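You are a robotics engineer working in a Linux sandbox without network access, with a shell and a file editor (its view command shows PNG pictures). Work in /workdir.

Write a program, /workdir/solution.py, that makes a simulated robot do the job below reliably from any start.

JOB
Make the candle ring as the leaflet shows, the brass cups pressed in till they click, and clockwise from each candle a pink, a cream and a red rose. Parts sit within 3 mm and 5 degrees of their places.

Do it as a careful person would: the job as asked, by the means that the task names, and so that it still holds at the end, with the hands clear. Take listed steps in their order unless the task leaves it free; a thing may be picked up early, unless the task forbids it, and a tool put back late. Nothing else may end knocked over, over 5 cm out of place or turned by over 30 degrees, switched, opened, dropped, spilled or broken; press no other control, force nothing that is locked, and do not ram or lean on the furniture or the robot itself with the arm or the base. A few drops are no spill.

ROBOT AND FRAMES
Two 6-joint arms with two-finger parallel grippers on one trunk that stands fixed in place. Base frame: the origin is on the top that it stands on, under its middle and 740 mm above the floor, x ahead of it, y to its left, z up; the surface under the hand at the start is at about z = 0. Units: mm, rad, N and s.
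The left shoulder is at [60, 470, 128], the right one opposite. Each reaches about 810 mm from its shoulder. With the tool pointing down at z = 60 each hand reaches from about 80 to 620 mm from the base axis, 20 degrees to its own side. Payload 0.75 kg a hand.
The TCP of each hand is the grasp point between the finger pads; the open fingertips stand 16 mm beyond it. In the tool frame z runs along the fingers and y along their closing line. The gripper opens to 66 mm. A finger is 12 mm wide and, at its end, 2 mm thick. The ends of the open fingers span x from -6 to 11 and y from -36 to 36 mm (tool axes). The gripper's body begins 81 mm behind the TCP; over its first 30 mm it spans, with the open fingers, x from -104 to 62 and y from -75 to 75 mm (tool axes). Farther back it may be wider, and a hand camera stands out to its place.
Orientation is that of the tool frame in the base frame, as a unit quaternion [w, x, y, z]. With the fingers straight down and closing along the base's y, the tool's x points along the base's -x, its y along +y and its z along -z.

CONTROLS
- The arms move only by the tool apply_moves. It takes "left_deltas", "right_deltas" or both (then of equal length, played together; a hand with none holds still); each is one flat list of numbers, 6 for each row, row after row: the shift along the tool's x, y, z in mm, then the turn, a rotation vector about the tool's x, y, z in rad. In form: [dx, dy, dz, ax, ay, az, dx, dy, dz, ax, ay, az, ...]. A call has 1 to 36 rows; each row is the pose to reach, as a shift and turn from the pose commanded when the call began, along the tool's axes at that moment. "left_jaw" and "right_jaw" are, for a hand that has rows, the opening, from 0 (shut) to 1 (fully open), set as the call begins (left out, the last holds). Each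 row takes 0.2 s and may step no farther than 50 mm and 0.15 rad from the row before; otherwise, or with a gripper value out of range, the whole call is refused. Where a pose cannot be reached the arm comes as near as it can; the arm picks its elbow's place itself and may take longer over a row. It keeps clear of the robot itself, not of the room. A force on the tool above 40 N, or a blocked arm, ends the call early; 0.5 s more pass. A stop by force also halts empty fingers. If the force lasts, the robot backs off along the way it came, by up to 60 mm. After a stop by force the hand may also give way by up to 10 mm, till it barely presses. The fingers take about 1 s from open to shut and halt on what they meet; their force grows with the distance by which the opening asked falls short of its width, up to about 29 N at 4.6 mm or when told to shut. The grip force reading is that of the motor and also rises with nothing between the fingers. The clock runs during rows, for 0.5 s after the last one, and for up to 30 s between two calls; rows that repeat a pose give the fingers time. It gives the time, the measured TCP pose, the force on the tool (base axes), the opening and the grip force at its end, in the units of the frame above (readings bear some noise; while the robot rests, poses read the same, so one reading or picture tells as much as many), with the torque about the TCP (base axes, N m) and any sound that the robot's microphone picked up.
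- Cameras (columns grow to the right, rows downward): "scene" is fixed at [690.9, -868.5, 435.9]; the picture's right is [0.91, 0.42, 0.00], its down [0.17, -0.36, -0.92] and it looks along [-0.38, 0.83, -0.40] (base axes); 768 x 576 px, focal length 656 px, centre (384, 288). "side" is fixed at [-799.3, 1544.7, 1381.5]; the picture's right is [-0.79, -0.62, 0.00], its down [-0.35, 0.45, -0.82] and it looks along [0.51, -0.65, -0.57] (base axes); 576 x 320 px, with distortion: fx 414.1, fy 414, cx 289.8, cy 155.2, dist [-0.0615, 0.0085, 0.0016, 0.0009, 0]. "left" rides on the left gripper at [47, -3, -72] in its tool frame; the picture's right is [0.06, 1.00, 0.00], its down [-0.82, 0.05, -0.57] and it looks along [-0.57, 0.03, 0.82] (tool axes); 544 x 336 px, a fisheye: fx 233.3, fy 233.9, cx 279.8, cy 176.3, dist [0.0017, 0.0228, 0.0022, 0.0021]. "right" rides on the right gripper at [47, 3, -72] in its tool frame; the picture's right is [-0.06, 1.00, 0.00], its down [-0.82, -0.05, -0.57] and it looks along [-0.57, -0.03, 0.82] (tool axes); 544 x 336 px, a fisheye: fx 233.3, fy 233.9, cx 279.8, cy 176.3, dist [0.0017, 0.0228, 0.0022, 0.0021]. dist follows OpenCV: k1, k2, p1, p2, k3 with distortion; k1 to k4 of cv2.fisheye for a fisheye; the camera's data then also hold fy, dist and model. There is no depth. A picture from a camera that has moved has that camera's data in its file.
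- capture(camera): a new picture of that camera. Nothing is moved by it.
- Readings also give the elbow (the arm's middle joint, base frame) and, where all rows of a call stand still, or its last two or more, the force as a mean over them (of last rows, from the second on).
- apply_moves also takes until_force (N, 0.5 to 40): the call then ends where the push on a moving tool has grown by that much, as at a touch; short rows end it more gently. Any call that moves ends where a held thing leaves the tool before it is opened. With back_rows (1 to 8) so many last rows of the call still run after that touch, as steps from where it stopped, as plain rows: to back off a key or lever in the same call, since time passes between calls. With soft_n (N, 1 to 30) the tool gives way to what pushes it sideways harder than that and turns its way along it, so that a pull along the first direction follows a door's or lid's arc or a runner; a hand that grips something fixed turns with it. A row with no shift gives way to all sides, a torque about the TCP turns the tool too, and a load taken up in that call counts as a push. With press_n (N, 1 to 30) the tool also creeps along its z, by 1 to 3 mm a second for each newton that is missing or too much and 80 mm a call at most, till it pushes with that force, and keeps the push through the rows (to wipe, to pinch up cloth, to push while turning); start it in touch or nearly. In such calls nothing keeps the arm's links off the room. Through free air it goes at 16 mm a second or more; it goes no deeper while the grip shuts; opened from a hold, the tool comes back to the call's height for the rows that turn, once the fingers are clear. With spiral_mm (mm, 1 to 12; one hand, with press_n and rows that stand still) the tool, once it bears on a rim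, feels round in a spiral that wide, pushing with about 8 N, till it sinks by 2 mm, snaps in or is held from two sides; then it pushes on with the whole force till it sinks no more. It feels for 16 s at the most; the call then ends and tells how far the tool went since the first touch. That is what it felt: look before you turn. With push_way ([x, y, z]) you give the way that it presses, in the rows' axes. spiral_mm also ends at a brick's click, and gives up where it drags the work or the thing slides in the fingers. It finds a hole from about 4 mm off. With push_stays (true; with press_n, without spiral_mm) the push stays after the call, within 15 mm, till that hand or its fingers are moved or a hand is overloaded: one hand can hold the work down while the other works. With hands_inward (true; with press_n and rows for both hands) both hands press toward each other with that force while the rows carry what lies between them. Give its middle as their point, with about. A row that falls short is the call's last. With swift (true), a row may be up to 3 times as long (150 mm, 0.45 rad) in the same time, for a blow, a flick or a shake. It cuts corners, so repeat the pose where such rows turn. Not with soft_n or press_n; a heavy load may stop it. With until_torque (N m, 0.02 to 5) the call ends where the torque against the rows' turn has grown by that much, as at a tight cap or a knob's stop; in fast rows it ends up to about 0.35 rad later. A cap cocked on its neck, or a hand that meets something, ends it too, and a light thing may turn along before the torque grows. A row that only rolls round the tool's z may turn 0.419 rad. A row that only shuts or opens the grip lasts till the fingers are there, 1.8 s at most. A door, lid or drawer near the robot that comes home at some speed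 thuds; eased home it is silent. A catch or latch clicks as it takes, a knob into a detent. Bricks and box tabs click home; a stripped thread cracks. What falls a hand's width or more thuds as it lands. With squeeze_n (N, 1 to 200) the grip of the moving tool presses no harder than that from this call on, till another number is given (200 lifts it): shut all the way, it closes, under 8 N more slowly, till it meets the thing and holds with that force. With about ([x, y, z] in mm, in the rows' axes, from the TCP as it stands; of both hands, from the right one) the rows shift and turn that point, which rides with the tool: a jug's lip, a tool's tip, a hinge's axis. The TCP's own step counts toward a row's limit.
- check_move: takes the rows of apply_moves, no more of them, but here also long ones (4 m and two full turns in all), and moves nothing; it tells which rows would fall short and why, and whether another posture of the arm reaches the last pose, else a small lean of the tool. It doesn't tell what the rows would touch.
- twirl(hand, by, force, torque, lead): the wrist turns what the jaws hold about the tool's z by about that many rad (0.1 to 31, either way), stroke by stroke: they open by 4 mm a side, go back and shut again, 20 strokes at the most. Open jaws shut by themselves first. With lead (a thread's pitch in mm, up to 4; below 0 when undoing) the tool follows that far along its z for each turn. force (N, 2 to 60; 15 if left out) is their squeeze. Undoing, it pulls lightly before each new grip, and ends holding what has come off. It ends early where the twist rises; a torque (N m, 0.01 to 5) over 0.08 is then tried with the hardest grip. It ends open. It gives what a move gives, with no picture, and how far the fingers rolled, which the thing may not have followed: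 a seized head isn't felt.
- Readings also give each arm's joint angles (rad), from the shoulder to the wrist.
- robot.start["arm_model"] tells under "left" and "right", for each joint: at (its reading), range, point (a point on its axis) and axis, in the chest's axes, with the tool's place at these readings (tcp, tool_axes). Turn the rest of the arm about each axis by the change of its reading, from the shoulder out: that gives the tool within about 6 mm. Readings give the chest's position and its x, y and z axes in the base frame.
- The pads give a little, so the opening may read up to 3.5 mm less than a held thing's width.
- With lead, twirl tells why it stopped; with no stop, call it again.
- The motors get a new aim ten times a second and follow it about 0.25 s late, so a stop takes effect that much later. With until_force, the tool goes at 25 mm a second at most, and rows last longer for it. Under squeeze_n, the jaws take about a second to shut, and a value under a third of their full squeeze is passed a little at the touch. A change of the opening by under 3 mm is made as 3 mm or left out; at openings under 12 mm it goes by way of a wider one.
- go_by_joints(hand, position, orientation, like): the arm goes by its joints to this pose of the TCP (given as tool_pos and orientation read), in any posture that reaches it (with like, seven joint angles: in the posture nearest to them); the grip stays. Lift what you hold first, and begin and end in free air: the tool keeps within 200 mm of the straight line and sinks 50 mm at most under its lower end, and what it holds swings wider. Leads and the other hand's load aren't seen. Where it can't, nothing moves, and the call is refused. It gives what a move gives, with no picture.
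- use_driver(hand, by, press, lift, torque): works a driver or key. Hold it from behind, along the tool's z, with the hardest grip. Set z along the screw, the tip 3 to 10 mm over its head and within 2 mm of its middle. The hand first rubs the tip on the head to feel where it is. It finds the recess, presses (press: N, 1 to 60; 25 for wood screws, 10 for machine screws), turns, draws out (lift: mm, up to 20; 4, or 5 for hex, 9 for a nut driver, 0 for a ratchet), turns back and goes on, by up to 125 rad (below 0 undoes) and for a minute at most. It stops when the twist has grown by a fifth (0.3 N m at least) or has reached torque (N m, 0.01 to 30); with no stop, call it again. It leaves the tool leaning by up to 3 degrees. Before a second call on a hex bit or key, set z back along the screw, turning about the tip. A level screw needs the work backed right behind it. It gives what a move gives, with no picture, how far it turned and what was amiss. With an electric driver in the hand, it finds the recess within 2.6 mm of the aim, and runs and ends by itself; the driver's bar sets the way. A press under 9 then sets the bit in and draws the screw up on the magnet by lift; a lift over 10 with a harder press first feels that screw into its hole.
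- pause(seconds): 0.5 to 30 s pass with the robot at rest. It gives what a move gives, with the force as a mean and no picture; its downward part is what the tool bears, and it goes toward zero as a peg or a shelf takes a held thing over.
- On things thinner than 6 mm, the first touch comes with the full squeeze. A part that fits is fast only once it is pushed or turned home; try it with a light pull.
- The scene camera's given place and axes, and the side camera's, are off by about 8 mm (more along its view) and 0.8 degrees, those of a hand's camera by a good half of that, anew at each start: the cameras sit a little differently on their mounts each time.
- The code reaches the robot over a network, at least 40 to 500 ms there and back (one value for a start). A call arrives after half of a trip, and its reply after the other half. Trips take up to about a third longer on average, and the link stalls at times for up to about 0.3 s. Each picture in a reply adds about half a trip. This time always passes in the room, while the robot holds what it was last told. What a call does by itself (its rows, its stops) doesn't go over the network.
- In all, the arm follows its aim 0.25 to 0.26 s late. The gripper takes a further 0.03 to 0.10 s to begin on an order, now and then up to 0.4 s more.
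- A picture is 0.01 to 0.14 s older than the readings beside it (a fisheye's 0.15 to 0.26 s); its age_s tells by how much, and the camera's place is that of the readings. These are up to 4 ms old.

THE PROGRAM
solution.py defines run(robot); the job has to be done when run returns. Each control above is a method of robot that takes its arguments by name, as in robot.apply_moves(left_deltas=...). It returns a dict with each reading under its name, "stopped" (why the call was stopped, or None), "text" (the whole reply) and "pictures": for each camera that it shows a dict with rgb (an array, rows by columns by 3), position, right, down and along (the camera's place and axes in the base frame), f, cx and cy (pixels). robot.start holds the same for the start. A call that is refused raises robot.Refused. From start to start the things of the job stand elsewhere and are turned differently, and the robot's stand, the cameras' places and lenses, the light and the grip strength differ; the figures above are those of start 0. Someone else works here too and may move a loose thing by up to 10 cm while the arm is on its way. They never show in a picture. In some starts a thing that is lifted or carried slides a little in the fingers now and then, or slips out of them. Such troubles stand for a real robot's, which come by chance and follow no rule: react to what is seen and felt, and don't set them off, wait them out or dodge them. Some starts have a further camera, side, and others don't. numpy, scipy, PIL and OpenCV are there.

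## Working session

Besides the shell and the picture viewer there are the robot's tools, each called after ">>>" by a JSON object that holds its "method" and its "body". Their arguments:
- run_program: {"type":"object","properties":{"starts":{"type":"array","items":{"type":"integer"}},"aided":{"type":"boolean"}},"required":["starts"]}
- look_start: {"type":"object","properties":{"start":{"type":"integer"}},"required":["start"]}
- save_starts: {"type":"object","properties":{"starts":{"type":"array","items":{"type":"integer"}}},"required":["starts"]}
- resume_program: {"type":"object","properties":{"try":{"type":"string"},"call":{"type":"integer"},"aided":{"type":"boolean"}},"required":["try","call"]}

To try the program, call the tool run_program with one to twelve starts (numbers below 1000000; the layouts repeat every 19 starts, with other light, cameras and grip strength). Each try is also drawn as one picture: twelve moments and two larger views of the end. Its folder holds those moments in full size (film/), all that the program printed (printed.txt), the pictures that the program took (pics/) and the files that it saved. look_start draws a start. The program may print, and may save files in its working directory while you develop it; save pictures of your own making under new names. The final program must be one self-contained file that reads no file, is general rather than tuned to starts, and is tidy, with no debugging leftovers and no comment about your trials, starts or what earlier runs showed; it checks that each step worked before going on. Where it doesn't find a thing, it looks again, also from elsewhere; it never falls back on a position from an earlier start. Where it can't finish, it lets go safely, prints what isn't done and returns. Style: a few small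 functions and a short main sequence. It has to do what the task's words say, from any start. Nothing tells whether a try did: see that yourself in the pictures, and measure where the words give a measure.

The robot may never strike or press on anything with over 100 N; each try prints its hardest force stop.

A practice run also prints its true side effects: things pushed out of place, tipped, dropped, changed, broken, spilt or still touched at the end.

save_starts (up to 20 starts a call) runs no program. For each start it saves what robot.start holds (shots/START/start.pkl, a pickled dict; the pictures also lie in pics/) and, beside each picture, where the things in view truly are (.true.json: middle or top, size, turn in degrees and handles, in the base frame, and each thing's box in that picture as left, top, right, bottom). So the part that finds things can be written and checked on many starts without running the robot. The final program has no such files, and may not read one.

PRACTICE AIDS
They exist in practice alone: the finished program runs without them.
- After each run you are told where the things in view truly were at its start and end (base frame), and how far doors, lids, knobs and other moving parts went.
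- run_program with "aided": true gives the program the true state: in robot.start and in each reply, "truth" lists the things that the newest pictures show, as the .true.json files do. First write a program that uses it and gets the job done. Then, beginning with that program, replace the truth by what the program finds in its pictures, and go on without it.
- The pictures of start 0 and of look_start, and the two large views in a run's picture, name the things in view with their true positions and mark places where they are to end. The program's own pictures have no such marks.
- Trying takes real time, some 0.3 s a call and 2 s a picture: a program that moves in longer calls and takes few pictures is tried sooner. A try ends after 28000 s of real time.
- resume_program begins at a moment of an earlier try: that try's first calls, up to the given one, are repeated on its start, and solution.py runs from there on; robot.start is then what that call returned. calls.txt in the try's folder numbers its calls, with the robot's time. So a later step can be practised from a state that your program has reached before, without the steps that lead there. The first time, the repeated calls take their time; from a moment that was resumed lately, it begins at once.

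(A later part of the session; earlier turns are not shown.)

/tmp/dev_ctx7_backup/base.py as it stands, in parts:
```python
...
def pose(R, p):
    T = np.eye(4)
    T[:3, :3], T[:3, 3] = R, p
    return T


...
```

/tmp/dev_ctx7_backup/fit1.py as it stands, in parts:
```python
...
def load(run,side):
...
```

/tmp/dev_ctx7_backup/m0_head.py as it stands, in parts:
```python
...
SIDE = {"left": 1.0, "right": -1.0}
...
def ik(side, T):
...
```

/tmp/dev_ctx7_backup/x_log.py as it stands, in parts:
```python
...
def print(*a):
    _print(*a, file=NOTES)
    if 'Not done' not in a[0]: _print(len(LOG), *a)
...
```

```bash
cd /workdir/dev && cat m2_ring.py m3_fit.py m3z_kinds.py m4_room.py
```

```text
HOLE_CIRCLE, RING_TOP = 95.0, 36.0


def hole_at(ring, k):
    """Hole k of a ring (x, y, turn), counted clockwise from a cup's hole."""
    a = ring[2] - np.asarray(k) * np.pi / 6
    return np.stack([ring[0] + HOLE_CIRCLE * np.cos(a), ring[1] + HOLE_CIRCLE * np.sin(a), RING_TOP + 0 * a], -1)


def mossness(rgb):
    r, g, b = np.moveaxis(rgb.astype(np.float32), -1, 0)
    return ramp((g - b) / (g + b + 12), .2, .4) * ramp((g - r) / (g + r + 12), 0, .05)


def annulus(inner, outer):
    n = int(outer) + 1
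    d = np.hypot(*np.mgrid[-n:n + 1, -n:n + 1])
    kernel = ((d >= inner) & (d <= outer)).astype(np.float32)
    return kernel / kernel.sum()


def spots_in_moss(view, centre, half):
    points = grid(centre, half, 1.0, RING_TOP)
    moss = view.sample(mossness(view.rgb), points)
    score = cv2.filter2D(moss, -1, annulus(10, 14)) - cv2.filter2D(moss, -1, annulus(0, 7))
    return points[(score > .6) & (score == ndimage.maximum_filter(score, 15))]


def rim_centre(view, p):
    """Middle of the hole's rim near p, or None."""
    green = view.rgb[..., 1].astype(np.float32) - view.rgb[..., 2]
    a = np.arange(40) * np.pi / 20
    spokes, radii = np.c_[np.cos(a), np.sin(a), 0 * a], np.arange(4.5, 11.3, .1)
    terms = np.c_[spokes[:, :2], np.ones(40), np.cos(2 * a), np.sin(2 * a)]
    for _ in range(3):
        S = view.sample(green, p + spokes[:, None] * radii[None, :, None])
        low, ends = np.median(S[:, :10]), S[:, -14:].mean(1)
        contrast = np.median(ends) - low
        seen = ends > low + .45 * contrast
        if contrast < 10 or seen.sum() < 20:
            return None
        edge = radii[0] + .1 * (1 - ramp(S, low + .25 * contrast, low + .75 * contrast)).sum(1)
        weight = seen * 1.0
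        for _ in range(4):
            fit = np.linalg.lstsq(terms * weight[:, None], edge * weight, rcond=None)[0]
            miss = edge - terms @ fit
            weight = seen / np.sqrt(1 + (miss / .3) ** 2)
        p = p + [fit[0], fit[1], 0]
    return p if (seen & (abs(miss) < .6)).sum() >= 32 and 6.5 < fit[2] < 9.5 else None


def sight_empty_ring(view):
    """Rough ring pose and the hole middles that one picture shows."""
    holes = [rim_centre(view, p) for p in spots_in_moss(view, (350, 0), 300)]
    holes = np.array([p for p in holes if p is not None])
    if len(holes) < 5:
        return None
    fit = least_squares(lambda c: norm(holes[:, :2] - c, axis=1) - HOLE_CIRCLE, holes[:, :2].mean(0), loss="cauchy", f_scale=3)
    holes = holes[abs(fit.fun) < 9]
    rim = holes[:, None] + np.array([[6, 0, 0], [0, 6, 0], [-6, 0, 0], [0, -6, 0]])
    dark = view.sample(view.rgb, rim)[..., 0].mean(1) < 1.1 * view.sample(view.rgb, 2 * rim - holes[:, None])[..., 0].mean(1)
    if len(holes) < 5 or not dark.any():
        return None
    angles = np.arctan2(*(holes[:, :2] - fit.x).T[::-1])
    return np.r_[fit.x, np.angle(np.exp(3j * angles[dark]).sum()) / 3], holes


def find_empty_ring(views):
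    """The ring's rough pose and the marks (view, hole, where it shows) of its holes."""
    sights = [(view, *found) for view in views if (found := sight_empty_ring(view))]
    if min(sum(view.arm.side == side for view, _, _ in sights) for side in SIDE) < 4:
        raise Trouble("the ring is not to be seen")
    ring = np.median([rough for _, rough, _ in sights], axis=0)
    ring[2] = np.angle(sum(np.exp(3j * rough[2]) for _, rough, _ in sights)) / 3
    marks = []
    for view, rough, holes in sights:
        rough[2] += np.round((ring[2] - rough[2]) * 1.5 / np.pi) * np.pi / 1.5
        marks += [(view, norm(p - hole_at(rough, np.arange(12)), axis=1).argmin(), p) for p in holes]
    return ring, marks


def adjust(arms, doubt, ring, marks):
    """Fit the ring's pose and both arms' errors, known with the covariance doubt, to the marks.

    Gives the new pose, errors and covariance, and by how many mm each mark is missed.
    """
    views = list(dict.fromkeys(view for view, _, _ in marks))
    holes = [np.array([hole for seen, hole, _ in marks if seen is view]) for view in views]
    pixels = np.array([view.pixels(p) for view, _, p in marks])
    scale = np.array([[norm(view.T[:3, 3] - p) / view.f[0]] for view, _, p in marks])
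    noise = np.hypot(.3 * scale, [[.25 if hole % 4 else .5] for _, hole, _ in marks])
    known, leeway = np.array([arm.error for arm in arms]), np.linalg.cholesky(doubt)

    def unpack(x):
        return ring + x[:3] * [8, 8, .08], known + (leeway @ x[3:]).reshape(2, -1) * ERROR_SPREAD

    def misses(x):
        where, errors = unpack(x)
        cameras = [view.arm.poses(view, errors[arms.index(view.arm)])[1] for view in views]
        return (np.concatenate([view.pixels(hole_at(where, k), T) for view, k, T in zip(views, holes, cameras)]) - pixels) * scale

    def costs(x):
        off = (misses(x) / noise).ravel()
        return np.r_[off / (1 + off ** 2 / 4) ** .25, x]

    fit = least_squares(costs, np.zeros(3 + known.size), method="lm")
    return *unpack(fit.x), leeway @ inv(fit.jac.T @ fit.jac)[3:, 3:] @ leeway.T, norm(misses(fit.x), axis=1)


def turned(*profile):
    """Surface points of a body of revolution about z, from (z, radius) pairs."""
    return np.concatenate([heading(np.arange(32) * np.pi / 16) * r + EZ * z for z, r in profile])


def piece(colour, points, rough=0, since=-np.inf):
    """Something that pictures show of a part: how rough its outline is, and from which z on that counts."""
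    return Record(colour=colour, points=points, rough=rough, since=since)


def outline(eye, points, spacing=1.5):
    """Points along the outline of a convex body seen from eye, and their outward normals."""
    d = points - eye
    w = unit(d.mean(0))
    u = unit(np.cross(w, [.3, .5, .1]))
    flat = d @ np.c_[u, np.cross(w, u)] * (norm(d.mean(0)) / (d @ w))[:, None]
    a = cv2.convexHull(flat.astype(np.float32), returnPoints=False)[:, 0]
    b = np.roll(a, -1)
    ends = np.r_[0, np.cumsum(norm(flat[b] - flat[a], axis=1))]
    at = np.interp(np.arange(0, ends[-1], spacing), ends, np.arange(len(ends)))
    a, b = a[at.astype(int)], b[at.astype(int)]
    normals = np.cross(d[b], d[a])
    return points[a] + (points[b] - points[a]) * (at % 1)[:, None], normals / (norm(normals, axis=1)[:, None] + 1e-9)


def silhouette(eye, bodies):
    """The outline of one or more convex bodies, without the stretches that another of them covers."""
    outlines = [outline(eye, points) for points in bodies.reshape(-1, *bodies.shape[-2:])]
    X, N = map(np.concatenate, zip(*outlines))
    free = np.all([((X + N - eye) @ normals.T).max(1) > 0 for _, normals in outlines], axis=0)
    return X[free], N[free]


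def find_edges(view, maps, points, normals, reach, either_way):
    """Along each normal: where the first map falls, how clearly, and whether the second lets it be seen."""
    step = max(.25, reach / 16)
    width = max(3, int(max(1.5, norm(points[0] - view.T[:3, 3]) / 130) / step))
    s = np.arange(-int(reach / step) - width, int(reach / step) + width + 1) * step
    values, seen = np.moveaxis(view.sample(maps, points[:, None] + normals[:, None] * s[None, :, None]), -1, 0).copy()
    fall = cv2.filter2D(values, -1, np.r_[np.ones(width), 0, -np.ones(width)][None] / width)
    seen = cv2.erode(seen, np.ones((1, 2 * width + 1)))
    fall, s = (seen * (abs(fall) if either_way else fall))[:, width:-width], s[width:-width]
    best = (fall * np.exp(-(s / reach) ** 2)).argmax(1)
    near = (abs(s - s[best][:, None]) < width * step) * np.maximum(fall, 0) ** 2
    return (near * s).sum(1) / (near.sum(1) + 1e-9), ramp(fall.max(1), .2, .6), seen[:, seen.shape[1] // 2]


def fit_outline(views, pieces, T, spread, reaches=(8, 5, 3, 2, 1.5, 1.5)):
    """Move a body's pose T till its outlines lie on the pictures' edges; spread is how far it may be off.

    Also gives, for each picture and piece, the share of the outline that agrees and the share that is in sight.
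    """
    start, count = T, len(views) * len(pieces)
    hold = np.diag(np.r_[spread, [.04] * count] ** -2.0)
    maps = {(view, name): view.maps(name, "clear" if name == "stem" else "scene") for view in views for name in {p.colour for p in pieces}}
    for reach in reaches:
        marks = []
        for swell, (view, p) in zip(np.eye(count), product(views, pieces)):
            X, N = silhouette(view.T[:3, 3], carry(T, p.points))
            edges = find_edges(view, maps[view, p.colour], X, N, reach + p.rough, p.colour == "wax")
            x, n = carry(inv(T), X), N @ T[:3, :3]
            marks.append(np.c_[n, np.cross(x, n), np.outer(((x - x.mean(0)) * n).sum(1), swell), np.transpose(edges),
                               np.hypot(p.rough, norm(X - view.T[:3, 3], axis=1) / 400)][x[:, 2] > p.since])
        J, (shift, clear, seen, noise) = np.concatenate(marks)[:, :-4], np.concatenate(marks)[:, -4:].T
        step = np.zeros(6 + count)
        for _ in range(6):
            weight = clear / noise ** 2 / 8 / (1 + ((shift - J @ step) / (noise + reach / 6)) ** 2) ** 2
            step = np.linalg.solve((J.T * weight) @ J + hold, (J.T * weight) @ shift + hold[:, :6] @ delta(T, start))
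        T = T @ motion(step[:6])
    agree = clear * (abs(shift - J @ step) < np.minimum(2.5 * noise, 3))
    shares = [part.sum(0) / max(len(part), 1) for part in np.split(np.c_[agree, seen], np.cumsum([len(m) for m in marks])[:-1])]
    return T, *np.transpose(shares).reshape(2, len(views), -1)


# A part's frame has its origin in the middle of the body's base; its z points down when the part is in place.
# pieces: what the pictures show of it. bulk: cylinders (from, to, radius) round it.
# play: how far it may be from where it was seen lying, along and about its axes.
# hold: how far behind the base it is gripped. pads: where that point may lie in the fingers.
# stem: where, before the base, the other hand holds it while the grip is changed.
# way_in: stations (height over the entry, shift, lean) that lead a close fit in edge first.
# entry, release, seat: the base's height over the ring where it starts to go in, is let go and comes to rest.
def rose(name, colour, step):
    head = turned((-40, 15), (-30, 18), (-16, 19), (-8, 16), (-3, 11), (0, 5))
    return Record(name=name + " rose", colour=colour, step=step, length=42, radius=20.5, spike=42,
                  pieces=[piece(colour, head, 1.5), piece("stem", turned((8, 3), (41, 2.4), (42, 1.7)))],
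                  bulk=[(-42, -9, 20.5), (-9, 0, 13), (0, 42, 3)], play=[6, 6, 6, .2, .2, .1],
                  skews=(0, .5, -.5, .9, -.9), rests=(1.85, 1.57, 2.3),
                  hold=22, pads=(4, 10), squeeze=6, stem=24, way_in=STRAIGHT, entry=42, release=25, seat=16)


STRAIGHT = np.array([(3, 0, 0), (-10, 0, 0)])
EDGE_FIRST = np.array([(6, 2.2, .25), (0, 2.2, .25), (-2.5, 0, .25), (-4.5, -1, .2), (-7.5, -.7, .1), (-11, 0, 0)])
LEAF = [[34, -1, -4.8], [27.7, -4.2, -4.6], [21, -4.4, -4.3], [16, -2, -4], [16, 3, -3.7], [17.9, 9.8, -3.4], [25.9, 11.3, -3.7], [30.4, 6.4, -4.2]]
WALL = np.array([[r * np.cos(a), r * np.sin(a), z] for a, r, z in product((0, np.pi / 8), (14.2, 16.7), (0, -16))])
RED, CREAM, PINK = rose("red", "rosy", 3), rose("cream", "cream", 2), rose("pink", "rosy", 1)
CUP = Record(name="cup", colour="brass", step=0, length=28, radius=13, spike=22,
             pieces=[piece("brass", turned((-28, 13.5), (-26.5, 13.6), (0, 13))), piece("brass", turned((0, 3.5), (18, 3.5), (22, 2)))],
             bulk=[(-28, 0, 13), (0, 22, 4)], play=[6, 6, 6, .2, .2, .1],
             skews=(0,), rests=(1.57, 1.87, 2.2),
             hold=17, pads=(7, 10), squeeze=200, stem=14, way_in=STRAIGHT, entry=22, release=6, seat=0)
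COLLAR = Record(name="collar", colour="leaf", step=0, length=16, radius=16.5, spike=0,
                pieces=[piece("leaf", np.array([body @ rot(EZ * k * np.pi / 4) for body in (LEAF, WALL, WALL @ rot(EZ * np.pi / 8)) for k in range(8)]), .4)],
                bulk=[(-16, 0, 16.5), (-6, -2, 34)], play=[6, 6, 3, .04, .04, .1],
                skews=(0,), rests=np.pi + np.array([0, .3, -.3, .6, -.6]),
                hold=13, pads=(11,), squeeze=8, stem=None, way_in=EDGE_FIRST, entry=28, release=4, seat=0)
CANDLE = Record(name="candle", colour="wax", step=0, length=110, radius=10, spike=0,
                pieces=[piece("wax", turned((-110, 1.5), (-100, 10), (0, 10)), since=z) for z in (-111, -1)],
                bulk=[(-110, 25, 10)], play=[4, 4, .3, .01, .01, .01],
                skews=(0,), rests=(np.pi, 1.57),
                hold=75, pads=(4,), squeeze=12, stem=-15, way_in=EDGE_FIRST * [1, -1, 1], entry=28, release=8, seat=5)
STEPS = [(kind, hole + kind.step) for kind in (CUP, COLLAR, RED, CREAM, PINK, CANDLE) for hole in (0, 4, 8)]


def solid(T, low, high, radius=0, half=(0, 0), hollow=0):
    """A box, cylinder or ring that reaches from low to high along the z of T."""
    return inv(T @ motion([0, 0, (low + high) / 2, 0, 0, 0])), (*half, (high - low) / 2, hollow, radius)


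def hand_balls(gap):
    """The gripper as balls (x, y, z, radius) in the tool frame."""
    balls = []
    for z, wide, thick in [(15, 4.5, 1), (11, 5, 2), (6, 5.5, 3.5), (0, 7, 5), (-10, 10, 7.5), (-22, 13, 10), (-40, 15, 14), (-58, 10, 15)]:
        balls += [(2.5 + x * wide, s * (gap / 2 + thick), z, thick) for x in (-1, 0, 1) for s in (-1, 1)]
    balls += [(2, y, -84, 22) for y in range(-60, 61, 20)]
    balls += [(x, y, z, 24) for x, z in [(-68, -122), (-98, -112), (-88, -140), (-30, -112)] for y in (-9, 9)]
    return np.array(balls + [(52, 0, -82, 16), (33, 0, -90, 16), (-8, 0, -120, 33), (0, 0, -160, 40), (0, 0, -200, 42)], float)


def arm_balls(arm, joints, gap, load=None):
    """Balls round the hand, its load and the arm's links, for each set of joint angles."""
    hand, t = hand_balls(gap), np.linspace(0, 1, 8)[1:-1, None]
    for low, high, radius in load.kind.bulk if load else ():
        hand = np.r_[hand, [(*carry(load.T, EZ * z), radius) for z in np.arange(low, high, 14) + min(7, (high - low) / 2)]]
    balls = []
    for q in joints:
        _, _, (base, elbow, wrist) = chain(arm.side, q)
        links = np.r_[base + (elbow - base) * t[3:], [elbow], elbow + (wrist - elbow) * t]
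        balls.append(np.r_[np.c_[carry(arm.true_pose(q), hand[:, :3]), hand[:, 3]], np.c_[links, np.full(len(links), 38)]])
    return np.array(balls)


class Room:
    """What an arm keeps clear of: solids, and with poses the other arm too, where it is and at those poses."""

    def __init__(self, solids, other=None, poses=None):
        self.frames, self.sizes = map(np.array, zip(*solids))
        self.balls = np.array([[0, 0, -999, 0]])
        if poses is not None:
            joints = [other.joints(), *map(other.joints_for, poses)]
            self.balls = np.concatenate(arm_balls(other, joints, other.gap(), other.held))

    def distance(self, points):
        flat = points.reshape(-1, 3)
        x, y, z = abs(self.frames[:, :3, :3] @ flat.T + self.frames[:, :3, 3:]).swapaxes(0, 1)
        hx, hy, hz, hollow, radius = self.sizes.T[..., None]
        across, up = abs(np.hypot(np.maximum(x - hx, 0), np.maximum(y - hy, 0)) - hollow) - radius, z - hz
        solids = np.where((across > 0) & (up > 0), np.hypot(across, up), np.maximum(across, up)).min(0)
        return np.minimum(solids, (cdist(flat, self.balls[:, :3]) - self.balls[:, 3]).min(1)).reshape(points.shape[:-1])

    def clearance(self, arm, joints, gap, load=None):
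        balls = arm_balls(arm, joints, gap, load)
        return self.distance(balls[..., :3]) - balls[..., 3]

    def choose(self, arm, options):
        """The best option (poses, gap, worth, enough) in reach; its clearance counts up to enough."""
        best = Record(merit=-np.inf, room=-np.inf, strain=0)
        for option in sorted(options, key=lambda option: -option.worth - option.enough):
            if option.worth + option.enough <= best.merit:
                break
            if within_limits(ik(arm.side, option.poses[0])) and all(map(within_limits, joints := [*map(arm.joints_for, option.poses)])):
                option.arm, option.room = arm, min(self.clearance(arm, joints, option.gap).min(), option.enough)
                option.strain = 15 * max(.75 - min(q[2] for q in joints), 0)
                option.merit = option.worth - option.strain + option.room + 2 * min(option.room - 2, 0)
                best = max(best, option, key=lambda option: option.merit)
        return best

    def travel(self, arm, T, jaw=None):
        """Go to the pose T by a way that touches nothing."""
        start, end = arm.joints(), arm.joints_for(T)
        gap = max(arm.gap(), jaw or 0)
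        ends = self.clearance(arm, [start, end], gap, arm.held)
        best, random = (-np.inf, None), np.random.default_rng(0)
        for k in range(300):
            lift = np.array([0, -1, .3, 0, 0, 0]) * (.1 + k % 80 * .008)
            vias = [start + (end - start) * s + lift + random.normal(size=6) * (k % 120) * .004 for s in [(), (.5,), (0, 1), (0,), (1,)][k % 5]]
            stops = [*(np.clip(via, JOINT_LOW, JOINT_HIGH) for via in vias), end]
            path = np.concatenate([np.linspace(a, b, int(abs(b - a).max() / .06) + 3) for a, b in zip([start, *stops], stops)])
            wanted = np.minimum(*(room + 20 * norm(path - q, axis=1)[:, None] for room, q in zip(ends, (start, end)))) - 2
            spare = (self.clearance(arm, path, gap, arm.held) - np.minimum(wanted, 18)).min()
            best = max(best, (spare, stops), key=lambda way: way[0])
            if best[0] >= -k / 30:
                break
        if k > 30: note("   travel", arm.side, ends.min(1), k, best[0])
        if best[0] < -15:
            raise Trouble(f"no free way for the {arm.side} arm")
        arm.swing(*best[1], jaw=jaw)
        if norm(delta(T, arm.here())[:3]) > 30:
            raise Trouble(f"the {arm.side} arm fell short")
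```

```bash
cd /workdir/dev && cat m5_see.py x_log.py; cat ed.py pr.py ld.py; ls ../runs | tail -30
```

```text
def balance(arm, views):
    """Learn a camera's colour cast and exposure from the table, and where its open fingers stand."""
    pictures = np.array([view.rgb for view in views if view.arm is arm])
    table = pictures[:, :200:4, 60:480:4].reshape(-1, 3).astype(float)
    fair = table[(table.min(1) > 50) & (table.max(1) < 250)]
    arm.tint, arm.level = np.median(fair / fair[:, 1:2], axis=0), np.percentile(table[:, 1], 75)
    arm.trust = .25 if arm.level > 250 else 1.0
    dark = np.sort(pictures[..., 1], axis=0)[-2] < .7 * arm.level
    arm.fingers = cv2.dilate(dark.astype(np.float32), np.ones((5, 5)))


def vote(views, names, points, hidden_by=None):
    """For each name and point, the share of the views that show that thing there."""
    flat = points.reshape(-1, 3)
    sums = np.zeros((len(flat), len(names) + 1), np.float32)
    for view in views:
        distance = cdist(flat, view.T[None, :3, 3])
        seen = view.maps("scene") * (view.maps("not " + hidden_by) if hidden_by else 1) * view.arm.trust
        image, near = np.dstack([view.maps(*names) * seen, seen]), np.flatnonzero(distance < 560)
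        for first in range(0, len(near), 50000):
            some = near[first:first + 50000]
            sums[some] += view.sample(image, flat[some]) * ramp(distance[some], 620, 200) ** 2
    return (sums[:, :-1] / (sums[:, -1:] + .1)).T.reshape(len(names), *points.shape[:-1])


def lattice(low, high, step):
    return np.stack(np.meshgrid(*[np.arange(a, b + 1e-3, step, np.float32) for a, b in zip(low, high)], indexing="ij"), -1)


def ball_mean(volume, step, inner, outer):
    n = int(outer / step)
    d = norm(lattice([-n] * 3, [n] * 3, 1), axis=-1) * step
    kernel = ((d >= inner) & (d <= outer)).astype(np.float32)
    return fftconvolve(np.pad(volume, n, "edge"), kernel / kernel.sum(), "valid")


def peaks(score, least, apart):
    found = np.argwhere((score > least) & (score == ndimage.maximum_filter(score, apart)))
    return sorted(map(tuple, found), key=lambda at: -score[at])


def best_views(views, p, count=6):
    """The nearest pictures that show the point."""
    def worth(view):
        return view.sample(view.maps("scene"), p + turned((0, 25))).mean() * view.arm.trust / norm(view.T[:3, 3] - p)

    near = sorted(views, key=lambda view: norm(view.T[:3, 3] - p))[:24]
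    return sorted(near, key=worth, reverse=True)[:count]


def fit_part(views, kind, guesses, spread):
    """The best of the guessed poses, fitted to the pictures, with how well it agrees."""
    parts = []
    for guess in guesses:
        T, agree, seen = fit_outline(views, kind.pieces, guess, spread)
        sunk = -min(carry(T, p.points)[..., 2].min() for p in kind.pieces)
        score = (agree.sum(0) / (seen.sum(0) + .3)).mean() - .05 * max(sunk - 3, 0)
        parts.append(Record(kind=kind, T=T, score=score - .15 * (T[2, 2] > .8) - .01 * len(parts),
                            agree=agree.sum(1) / (seen.sum(1) + .1), shown=agree[:, 0] / (seen[:, 0] + .1)))
        if parts[-1].score > .7:
            break
    return max(parts, key=lambda part: part.score)


def spike_directions(views, kind, centre):
    """The likeliest ways in which the stem or spike stands out from a part's body."""
    colour = "brass" if kind is CUP else "green"
    thin = vote(views, [colour], lattice(centre - 66, centre + 66, 3), kind.colour if kind.colour != colour else None)[0] ** 2
    thin = ndimage.gaussian_filter(thin, .7) - ndimage.gaussian_filter(thin, 2.5)
    up = np.linspace(-1, 1, 1500)
    ways = heading(np.arange(1500) * 2.39996) * np.sqrt(1 - up ** 2)[:, None] + EZ * up[:, None]
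    line = ways[:, None] * (kind.length / 2 + np.linspace(.15, .9, 10) * kind.spike)[:, None]
    score = ndimage.map_coordinates(thin, (line.T + 66) / 3, order=1).mean(0) * (1 - .6 * np.maximum(up, 0)) + .03 * (up < -.99)
    score[line[:, -1, 2] + centre[2] < -2] = -1
    for _ in range(3):
        way = ways[score.argmax()]
        score[ways @ way > .85] = -1
        yield way


def kind_by_colour(views, centre):
    r, g, b = sum(view.sample(view.rgb, centre + turned((-5, 8), (5, 8))).mean(0) / view.arm.tint for view in views)
    return RED if r > 3 * g else PINK if b > g else CUP if b < .6 * g else CREAM


def find_spiked(views, kinds, points, volume):
    """Roses or cups: round blobs of their colour, each with its stem or spike."""
    size, z = max(kinds[0].radius, 15), points[..., 2]
    blob = (ball_mean(volume, 5, 0, size - 3) - ball_mean(volume, 5, size + 3, size + 10)) * (z > kinds[0].radius - 4) * (z < 80)
    for at in peaks(blob, .25, 7)[:12]:
        centre = points[at]
        near = best_views(views, centre)
        if (kind := kind_by_colour(near, centre)) in kinds:
            guesses = (along(centre + way * kind.length / 2, way) for way in spike_directions(near, kind, centre))
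            part = fit_part(near, kind, guesses, [8, 8, 8, .3, .3, .01])
            part.score += blob[at]
            yield part


def find_collars(views, points, volume):
    kernel = np.pad(annulus(3.4, 5.4), 3) - np.pad(annulus(0, 2), 6) / 2 - annulus(7.4, 8.5) / 2
    score = ndimage.convolve(volume, kernel[..., None], mode="nearest") * (points[..., 2] >= 0) * (points[..., 2] < 75)
    for at in peaks(score, .3, 11)[:6]:
        near, a = best_views(views, points[at]), np.arange(96) * np.pi / 48
        tips = vote(near, ["leaf"], points[at] + np.array([[[27]], [[29]], [[31]]]) * heading(a))[0]
        turn = np.angle((tips * np.exp(8j * a)).sum()) / 8
        guesses = [along(points[at] + up * EZ * -4, -up * EZ, heading(turn + up * .07)) for up in (1, -1)]
        part = fit_part(near, COLLAR, guesses, [6, 6, 6, .1, .1, .1])
        part.score += score[at]
        yield part


def find_candles(views, block, known):
    """Candles that stand in the block, or where they were left."""
    points = carry(block, lattice((-BLOCK[0], -BLOCK[1], BLOCK[2]), BLOCK, 1.0)[:, :, 0])
    wood = vote(views, ["wood"], points)[0]
    score = cv2.filter2D(wood, -1, np.pad(annulus(0, 9), 7) * -1 + annulus(12, 16))
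    for at in peaks(score, .25, 41)[:3]:
        foot = points[at] * [1, 1, 0] + EZ * 6
        part = fit_part(best_views(views, points[at], 8), CANDLE, [along(foot, -EZ)], CANDLE.play)
        part.score += score[at]
        yield part
    for part in known:
        if part.kind is CANDLE:
            yield fit_part(best_views(views, middle(part), 8), CANDLE, [part.T], CANDLE.play)


def middle(part):
    return carry(part.T, [0, 0, -part.kind.length / 2])


def find_parts(views, low, high, block, known=()):
    """All parts between two corners of the table, the surest first."""
    points = lattice((*low, -10), (*high, 100), 5)
    *spiked, leaf = vote(views, ["brass", "rosy", "cream", "leaf"], points)
    found = [part for kinds, volume in zip(([CUP], [RED, PINK], [CREAM]), spiked) for part in find_spiked(views, kinds, points, volume)]
    found += [*find_collars(views, points, leaf), *find_candles(views, block, known)]
    parts = []
    for part in sorted(found, key=lambda part: -part.score):
        if all(norm(middle(part) - middle(other)) > .8 * (part.kind.radius + other.kind.radius) for other in parts):
            parts.append(part)
    return parts


TABLE = np.array([(-70, -640), (700, 620)])
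RACK, BLOCK, LEAFLET = (100, 100, 25), (57, 97, 28), (20, 215, 4)


def find_plate(views, colour, size, leeway, beside=None):
    """Where a rectangle of this colour, half length, half width and height lies, turned by up to leeway degrees."""
    points = lattice((*TABLE[0], size[2]), (*TABLE[1], size[2]), 3)[:, :, 0]
    image = vote(views, [colour], points)[0] * (beside.distance(points) > 10 if beside else 1)
    n = int(np.hypot(*size[:2]) / 3) + 6
    offsets, best = lattice((-n, -n), (n, n), 1) * 3, (-1, None)
    for turn in np.radians(np.arange(-leeway, leeway, 1.5)):
        beyond = (abs(offsets @ rot(EZ * turn)[:2, :2]) - size[:2]).max(-1)
        inside, border = ramp(beyond, 1.5, -1.5), ramp(abs(beyond - 7), 8.5, 5.5)
        score = cv2.filter2D(image, -1, inside / inside.sum() - border / border.sum(), borderType=cv2.BORDER_REPLICATE)
        if score.max() > best[0]:
            best = score.max(), spot(*points.reshape(-1, 3)[score.argmax(), :2], turn)
    note("plate", colour, best[0])
    return best[1]


import pickle, time as _t, copy, traceback
LOG, SNAPS, TAG, BENCH = [], {}, [None], []
T0 = _t.time()
NOTES = open('notes.txt', 'w', buffering=1); _print = print
def note(*a): _print(len(LOG), *a, file=NOTES)
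def print(*a):
    _print(*a, file=NOTES)
    if 'Not done' not in a[0]: _print(len(LOG), *a)
_call = Link.call
def _logged(self, name, **kw):
    r = _call(self, name, **kw)
    LOG.append(dict(name=name, args=kw, reply=dict(r), tag=TAG[0]))
    if name == 'capture': LOG[-1]['reply']['pictures'] = {k: dict(p, rgb=None) for k, p in r['pictures'].items()}
    if r.get('stopped'): note('STOP', TAG[0], r['stopped'])
    s = [l for l in r['text'].split('\n') if 'sound' in l or 'heard' in l or 'out of reach' in l]
    if s: note('SOUND', str(s)[:200])
    return r
Link.call = _logged
_look = Arm.look
def _logged_look(self):
    v = _look(self)
    LOG[-1]['error'] = self.error.copy(); LOG[-1]['gap'] = v.gap; LOG[-1]['held'] = self.held and (self.held.kind.name, self.held.T.copy())
    return v
Arm.look = _logged_look
_init = Bench.__init__
def _logged_init(self, robot):
    _init(self, robot); BENCH.append(self)
Bench.__init__ = _logged_init
KINDS = {k.name: k for k in (CUP, COLLAR, CANDLE, RED, CREAM, PINK)}
def state(b):
    return copy.deepcopy(dict(ring=b.ring, doubt=b.doubt, furniture=b.furniture, loose=[(p.kind.name, p.T, p.score) for p in b.loose], placed=[(k.name, h) for k, h in b.placed],
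                arms={a.side: {k: v for k, v in vars(a).items() if k not in ('link', 'other', 'held', 'fingers')} for a in b.arms}))
_install = install
def install(bench, kind, hole):
    TAG[0] = '%s %d' % (kind.name, hole); SNAPS[len(LOG)] = state(bench)
    note('==', TAG[0], 't=%.0f cpu=%.0f wall=%.0f' % (bench.arms[0].link.last['time'], _t.process_time(), _t.time() - T0), bench.ring)
    _install(bench, kind, hole)
def restore(robot, run, n):
    D = pickle.load(open('/workdir/runs/%s/log.pkl' % run, 'rb')); S = D['snaps'][n]
    b = Bench(Record(start=D['start'])); link = b.arms[0].link; link.robot, link.last = robot, robot.start
    if 'time' not in link.last: link.call('pause', seconds=.5)
    b.ring, b.doubt, b.furniture = S['ring'], S['doubt'], S['furniture']
    b.loose = [Record(kind=KINDS[k], T=T, score=s) for k, T, s in S['loose']]; b.placed = [(KINDS[k], h) for k, h in S['placed']]
    for a in b.arms: vars(a).update(S['arms'][a.side]); a.fingers = D['arms'][a.side]['fingers']
    LOG[:] = D['log'][:n]; SNAPS.update({k: v for k, v in D['snaps'].items() if k < n}); robot.start = D['start']
    return b
_run = run
def run(robot):
    try:
        _run(robot)
    except Exception:
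        traceback.print_exc(file=__import__('sys').stdout)
    finally:
        b = BENCH[0]; _print('placed', len(b.placed)); note('end t=%.0f' % b.arms[0].link.last['time'], len(b.placed), b.ring)
        pickle.dump(dict(log=LOG, start=dict(robot.start), snaps=SNAPS, end=state(b), arms={a.side: {k: v for k, v in vars(a).items() if k not in ('link', 'other', 'held')} for a in b.arms}), open('log.pkl', 'wb'))
np.set_printoptions(precision=2, suppress=True, linewidth=200)
def sub(f,a,b,n=1):
    s=open('/workdir/dev/'+f).read(); assert s.count(a)>=1,(f,a); open('/workdir/dev/'+f,'w').write(s.replace(a,b) if n==0 else s.replace(a,b,n))
# compact view of a run's print-out: pr.py RUN [from to]
import sys,re
run=sys.argv[1]; lo,hi=(map(int,sys.argv[2:4]) if len(sys.argv)>3 else (0,1e9)); out=''
import os; n=0; f=f'/workdir/runs/{run}/notes.txt'
for l in open(f if os.path.exists(f) else f.replace('notes','printed')):
    w=l.split()
    if not w: continue
    if not w[0].isdigit():
        if lo<=n<=hi and 'Not done' not in l: out+='\n  !! '+l.strip()[:150]
        continue
    n=int(w[0])
    if not lo<=n<=hi: continue
    v=[[float(x) for x in g.split()] for g in re.findall(r'\[([-\d.\sinfe+]*)\]',l)]
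    mag=lambda a:sum(x*x for x in a[:3])**.5
    k=w[1]
    if k=='==': out+=f'\n{n} '+l.split('==')[1].split('t=')[0].strip()+':'
    elif k=='pick': out+=f' pick {w[2][0]}({v[0][0]:.0f},{v[0][1]:.0f},{v[0][2]:.0f}) r{float(l.split("room")[1].split()[0]):.0f} s{min(v[1]):.1f}'
    elif k=='gap': out+=f' g{float(w[2]):.0f}'
    elif k=='measure': out+=f' M{min(v[0]):.1f}/{mag(v[1]):.0f}'
    elif k=='joint': out+=f'J{min(v[0]):.1f}/{mag(v[1]):.0f}'
    elif k=='hand_over': out+=f' H{w[2][0]}{float(w[3]):.0f}'
    elif k=='lag': out+=f' L{v[0][2]:.0f}'
    elif k=='press': out+=f' P{w[2]}'
    elif k=='offset': out+=f' O{mag(v[1]):.0f}'+('?' if max(v[0])<.45 else '')
    elif k=='put': out+=f' DOWN({v[0][0]:.0f},{v[0][1]:.0f})'
    elif k=='travel': out+=f' T{float(w[-1]):.0f}'
    elif k=='settle': out+=' ~' if mag(v[0])>1.5 else ''
    elif k=='loose': out+=f'\n{n} survey: {l.count(";")} loose'
    elif k=='end': out+='\n'+l.strip()
    elif k=='STOP': out+=' STOP('+l.split(':')[1].strip()[:60]+')'
    elif k=='SOUND': out+=' ♪' if 'snap' in l else ' '+l.split("'")[1][:30]
    elif k=='ring' and v and len(v[0])==3 and mag(v[0])>4: out+=f' RING{mag(v[0]):.0f}'
    elif k=='check': out+=' C'
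print(re.sub(r'( C)+',lambda m:' C%d'%(len(m[0])//2),out))
import pickle, sys, glob, os
sys.path.insert(0,'/workdir/dev')
from sheet import sheet
from plot import plots
for f in sorted(glob.glob('/workdir/dev/m[0-9]*_*.py')): exec(compile(open(f).read(),f,'exec'))
np.set_printoptions(precision=2, suppress=True, linewidth=170)
class FakeLink:
    def __init__(s,last): s.last=last
def load(run):
    D=pickle.load(open(f'/workdir/runs/{run}/log.pkl','rb'))
    link=FakeLink(D['start']); arms={}
    for s in SIDE:
        arms[s]=a=Arm.__new__(Arm); a.link=link; a.side=s; a.__dict__.update(D['arms'][s])
    D['arm']=arms; V={}; files=sorted([f for f in glob.glob(f'/workdir/runs/{run}/pics/*.png') if '/000_' not in f],key=lambda f:int(os.path.basename(f).split('_')[0]))
    for i,e in enumerate(D['log']):
        if e['name']=='capture' and e['args']['camera'] in SIDE:
            pic=e['reply']['pictures'][e['args']['camera']]
            if pic['rgb'] is None: pic['rgb']=cv2.imread(files[len(V)])[...,::-1].copy()
            a=arms[e['args']['camera']]; link.call=lambda *x,**k: e['reply']
            a.error=e.get('error',a.error); v=a.look(); v.gap=e.get('gap',66); v.i=i; v.tag=e['tag']; V[i]=v
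        elif 'time' in e['reply']: link.last=e['reply']
    D['V']=V
    return D
def aims(D,side):
    """(index, aim rows, reading) for each move of a side"""
    a=D['arm'][side]; a.link.last=D['start']; aim=a.reading(); out=[]
    for i,e in enumerate(D['log']):
        if e['name']=='go_by_joints' and e['args']['hand']==side:
            w,x,y,z=e['args']['orientation']; aim=pose(Rotation.from_quat([x,y,z,w]).as_matrix(),e['args']['position'])
        if e['name']=='apply_moves' and side+'_deltas' in e['args']:
            rows=[aim@motion(d) for d in np.reshape(e['args'][side+'_deltas'],(-1,6))]
            a.link.last=e['reply']; out.append((i,rows,a.reading())); aim=rows[-1]
            if e['reply']['stopped']: aim=a.reading()
    return out
exec(open('/workdir/dev/x_col.py').read())
import json
STARTS=[1,2,3,4,5,9,10,12,15,16,17,18]
def truth(s):
    T={}
    for f in glob.glob(f'/workdir/shots/{s%19}/pics/*.true.json'):
        for t in json.load(open(f))['things']: T[(t['name'],*t['centre'])]=t
    return list(T.values())
STARTS=list(range(19))
def survey_run(s): return load(os.path.basename(glob.glob(f'/workdir/runs/01[45]_start{s}')[0]))
_survey_run=survey_run
def survey_run(s):
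    D=_survey_run(s); ring,E=pickle.load(open('/workdir/dev/recal.pkl','rb'))[s]
    for k,a in D['arm'].items(): a.error=E[k]
    for v in D['V'].values(): v.arm.locate(v)
    D['ring']=ring
    return D
_survey_run2=survey_run
def survey_run(s):
    D=_survey_run2(s); D['views']=list(D['V'].values())
    for a in D['arm'].values(): balance(a,D['views'])
    T=truth(s); D['off']=np.r_[D['ring'][:2]-[t for t in T if 'ring' in t['name']][0]['centre'][:2],0]; D['truth']=T
    return D
019_start0
019_start1
020_start6
020_start7
021_start10
021_start11
021_start16
021_start17
021_start18
021_start2
021_start3
021_start4
021_start5
021_start9
022_start0
022_start1
022_start2
022_start3
023_start0
023_start1
023_start2
023_start3
024_start10
024_start11
024_start14
024_start16
024_start17
024_start3
024_start5
024_start9
```

```bash
cd /workdir/dev && cat > q19.py <<'EOF'
import pickle,sys,numpy as np,glob
for f in sorted(glob.glob('/workdir/dev/m[01]_*.py')): exec(open(f).read())
np.set_printoptions(precision=2, suppress=True, linewidth=200)
for run in sys.argv[1:]:
    D=pickle.load(open(f'/workdir/runs/{run}/log.pkl','rb'))
    print('==',run)
    n=0; prev=None
    for i,e in enumerate(D['log']):
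        r=e['reply']
        if 'time' not in r: continue
        for s in SIDE:
            if s+'_deltas' not in e['args'] and e['args'].get('hand')!=s: continue
            w,x,y,z=r[s+'_orientation']; T=pose(Rotation.from_quat([x,y,z,w]).as_matrix(),r[s+'_tool_pos'])
            q=ik(s,T); real=np.delete(r[s+'_joint angles'],2)
            if abs(q-real).max()>.05:
                n+=1
                if n==1 and prev: print('prev',prev)
                if n<6: print(i,e['name'],s,e['tag'],'ik',q,'real',real,[l for l in r['text'].split('\n') if 'reach' in l][:1])
            prev=(i,s,q,real)
    print(n,'mismatches')
EOF
python q19.py 024_start3 024_start10 024_start17 024_start5 024_start9 024_start11 024_start14 024_start16 021_start3 021_start9 021_start11 021_start16 021_start17 021_start18
```

```text
== 024_start3
prev (240, 'right', array([ 1.  ,  0.31,  1.94,  1.75,  0.38, -1.41]), array([ 1.  ,  0.31,  1.94,  1.75,  0.38, -1.42]))
241 apply_moves right collar 8 ik [ 1.14  0.31  1.93  1.52  0.03 -1.38] real [ 1.14  0.31  1.93  1.47  0.03 -1.33] ["right hand out of reach, approached as far as the arm can: row 13 (row 13: the arm can't take that pose from this posture; short by 2.0 mm and 0.052 rad)"]
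242 go_by_joints right collar 8 ik [ 1.14  0.31  1.93  1.54  0.03 -1.39] real [ 1.14  0.31  1.93  1.46  0.03 -1.31] []
244 go_by_joints right collar 8 ik [ 1.14  0.31  1.93  1.49  0.02 -1.35] real [ 1.15  0.31  1.93  1.42  0.03 -1.27] []
708 apply_moves right collar 8 ik [ 1.16  0.26  2.    2.14  0.02 -2.  ] real [ 1.16  0.26  2.    2.09  0.02 -1.95] ["right hand out of reach, approached as far as the arm can: row 8 (row 8: the arm can't take that pose from this posture; short by 4.0 mm and 0.07 rad)"]
710 apply_moves right collar 8 ik [ 1.23  0.15  1.92 -0.56  0.26  0.6 ] real [ 1.23  0.15  1.92  2.58 -0.26 -2.53] []
27 mismatches
== 024_start10
prev (661, 'right', array([ 0.98,  0.27,  1.73, -0.71,  0.52,  0.95]), array([ 0.98,  0.27,  1.73, -0.7 ,  0.52,  0.95]))
666 apply_moves right collar 0 ik [ 0.84  0.26  1.94 -0.17  0.03  0.68] real [ 0.84  0.26  1.94 -0.1   0.03  0.61] ["right hand out of reach, approached as far as the arm can: row 6 (row 6: the arm can't take that pose from this posture; short by 7.0 mm and 0.14 rad)"]
668 apply_moves right collar 0 ik [ 0.83  0.27  1.98 -3.07  0.07 -2.61] real [ 0.83  0.27  1.99  0.03 -0.07  0.56] []
669 apply_moves right collar 0 ik [ 0.83  0.27  1.99  3.07  0.09 -2.47] real [ 0.83  0.27  1.99 -0.07 -0.09  0.67] []
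670 apply_moves right collar 0 ik [ 0.83  0.27  1.99  2.95  0.11 -2.35] real [ 0.83  0.27  1.99 -0.2  -0.1   0.79] []
671 apply_moves right collar 0 ik [ 0.82  0.27  1.99  2.9   0.11 -2.3 ] real [ 0.82  0.27  1.99 -0.23 -0.1   0.82] []
29 mismatches
== 024_start17
prev (557, 'right', array([ 0.74,  0.29,  1.94,  1.71,  0.31, -1.4 ]), array([ 0.74,  0.29,  1.94,  1.71,  0.31, -1.4 ]))
558 apply_moves right collar 0 ik [ 0.86  0.31  1.94  1.99  0.02 -1.84] real [ 0.86  0.31  1.94  1.93  0.02 -1.78] ["right hand out of reach, approached as far as the arm can: row 11 (row 11: the arm can't take that pose from this posture; short by 5.0 mm and 0.07 rad)"]
559 go_by_joints right collar 0 ik [ 0.87  0.31  1.94  2.09  0.02 -1.94] real [ 0.87  0.31  1.94  1.92  0.02 -1.77] []
560 apply_moves right collar 0 ik [ 0.91  0.35  1.95 -1.93  0.13  2.02] real [ 0.92  0.35  1.95  1.24 -0.13 -1.15] []
561 apply_moves right collar 0 ik [ 0.91  0.2   1.87 -0.46  0.23  0.54] real [ 0.91  0.2   1.87  2.68 -0.23 -2.61] []
562 apply_moves right collar 0 ik [ 0.91  0.21  1.84 -0.42  0.23  0.49] real [ 0.91  0.21  1.84  2.72 -0.23 -2.65] []
24 mismatches
== 024_start5
prev (313, 'right', array([ 1.09,  0.41,  1.8 ,  1.63,  0.04, -1.19]), array([ 1.09,  0.41,  1.8 ,  1.6 ,  0.04, -1.16]))
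314 apply_moves right collar 8 ik [ 1.1   0.41  1.8   1.65  0.02 -1.22] real [ 1.1   0.41  1.8   1.59  0.02 -1.15] ["right hand out of reach, approached as far as the arm can: row 1 (row 1: the arm can't take that pose from this posture; short by 25.0 mm and 0.087 rad)"]
315 go_by_joints right collar 8 ik [ 1.1   0.41  1.8   1.72  0.02 -1.28] real [ 1.1   0.41  1.8   1.58  0.02 -1.14] []
2 mismatches
== 024_start9
prev (388, 'right', array([ 1.01,  0.45,  1.72,  1.62,  0.34, -1.23]), array([ 1.01,  0.45,  1.72,  1.61,  0.34, -1.23]))
389 apply_moves right collar 8 ik [ 1.13  0.46  1.72  1.01  0.03 -0.87] real [ 1.13  0.46  1.72  0.95  0.03 -0.82] ["right hand out of reach, approached as far as the arm can: row 14 (row 14: the arm can't take that pose from this posture; short by 5.0 mm and 0.087 rad)"]
390 go_by_joints right collar 8 ik [ 1.13  0.47  1.72  0.97  0.03 -0.83] real [ 1.13  0.47  1.72  0.87  0.03 -0.74] []
394 go_by_joints right collar 8 ik [ 1.14  0.49  1.73  0.91  0.01 -0.8 ] real [ 1.14  0.48  1.72  0.83  0.01 -0.72] []
435 apply_moves right collar 8 ik [ 1.19  0.47  1.73 -1.57  0.12  1.64] real [ 1.19  0.47  1.73  1.58 -0.12 -1.51] []
436 apply_moves right collar 8 ik [ 1.19  0.5   1.73 -1.81  0.12  1.88] real [ 1.19  0.5   1.74  1.33 -0.12 -1.26] []
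23 mismatches
== 024_start11
prev (531, 'right', array([ 0.93,  0.3 ,  1.66, -0.65,  0.53,  0.85]), array([ 0.93,  0.3 ,  1.66, -0.64,  0.53,  0.85]))
536 apply_moves right collar 0 ik [ 0.8   0.32  1.91  2.57  0.08 -2.11] real [ 0.81  0.33  1.91 -0.58 -0.08  1.05] []
537 apply_moves right collar 0 ik [ 0.8   0.32  1.9   2.56  0.07 -2.09] real [ 0.81  0.33  1.91 -0.59 -0.07  1.05] []
538 apply_moves right collar 0 ik [ 0.8   0.32  1.9   2.58  0.07 -2.11] real [ 0.81  0.32  1.91 -0.56 -0.07  1.03] []
539 apply_moves right collar 0 ik [ 0.8   0.32  1.91  2.61  0.07 -2.14] real [ 0.81  0.32  1.91 -0.55 -0.07  1.02] []
540 apply_moves right collar 0 ik [ 0.8   0.32  1.91  2.64  0.08 -2.18] real [ 0.81  0.32  1.91 -0.5  -0.07  0.96] []
9 mismatches
== 024_start14
0 mismatches
== 024_start16
0 mismatches
== 021_start3
0 mismatches
== 021_start9
0 mismatches
== 021_start11
0 mismatches
== 021_start16
0 mismatches
== 021_start17
0 mismatches
== 021_start18
0 mismatches
```

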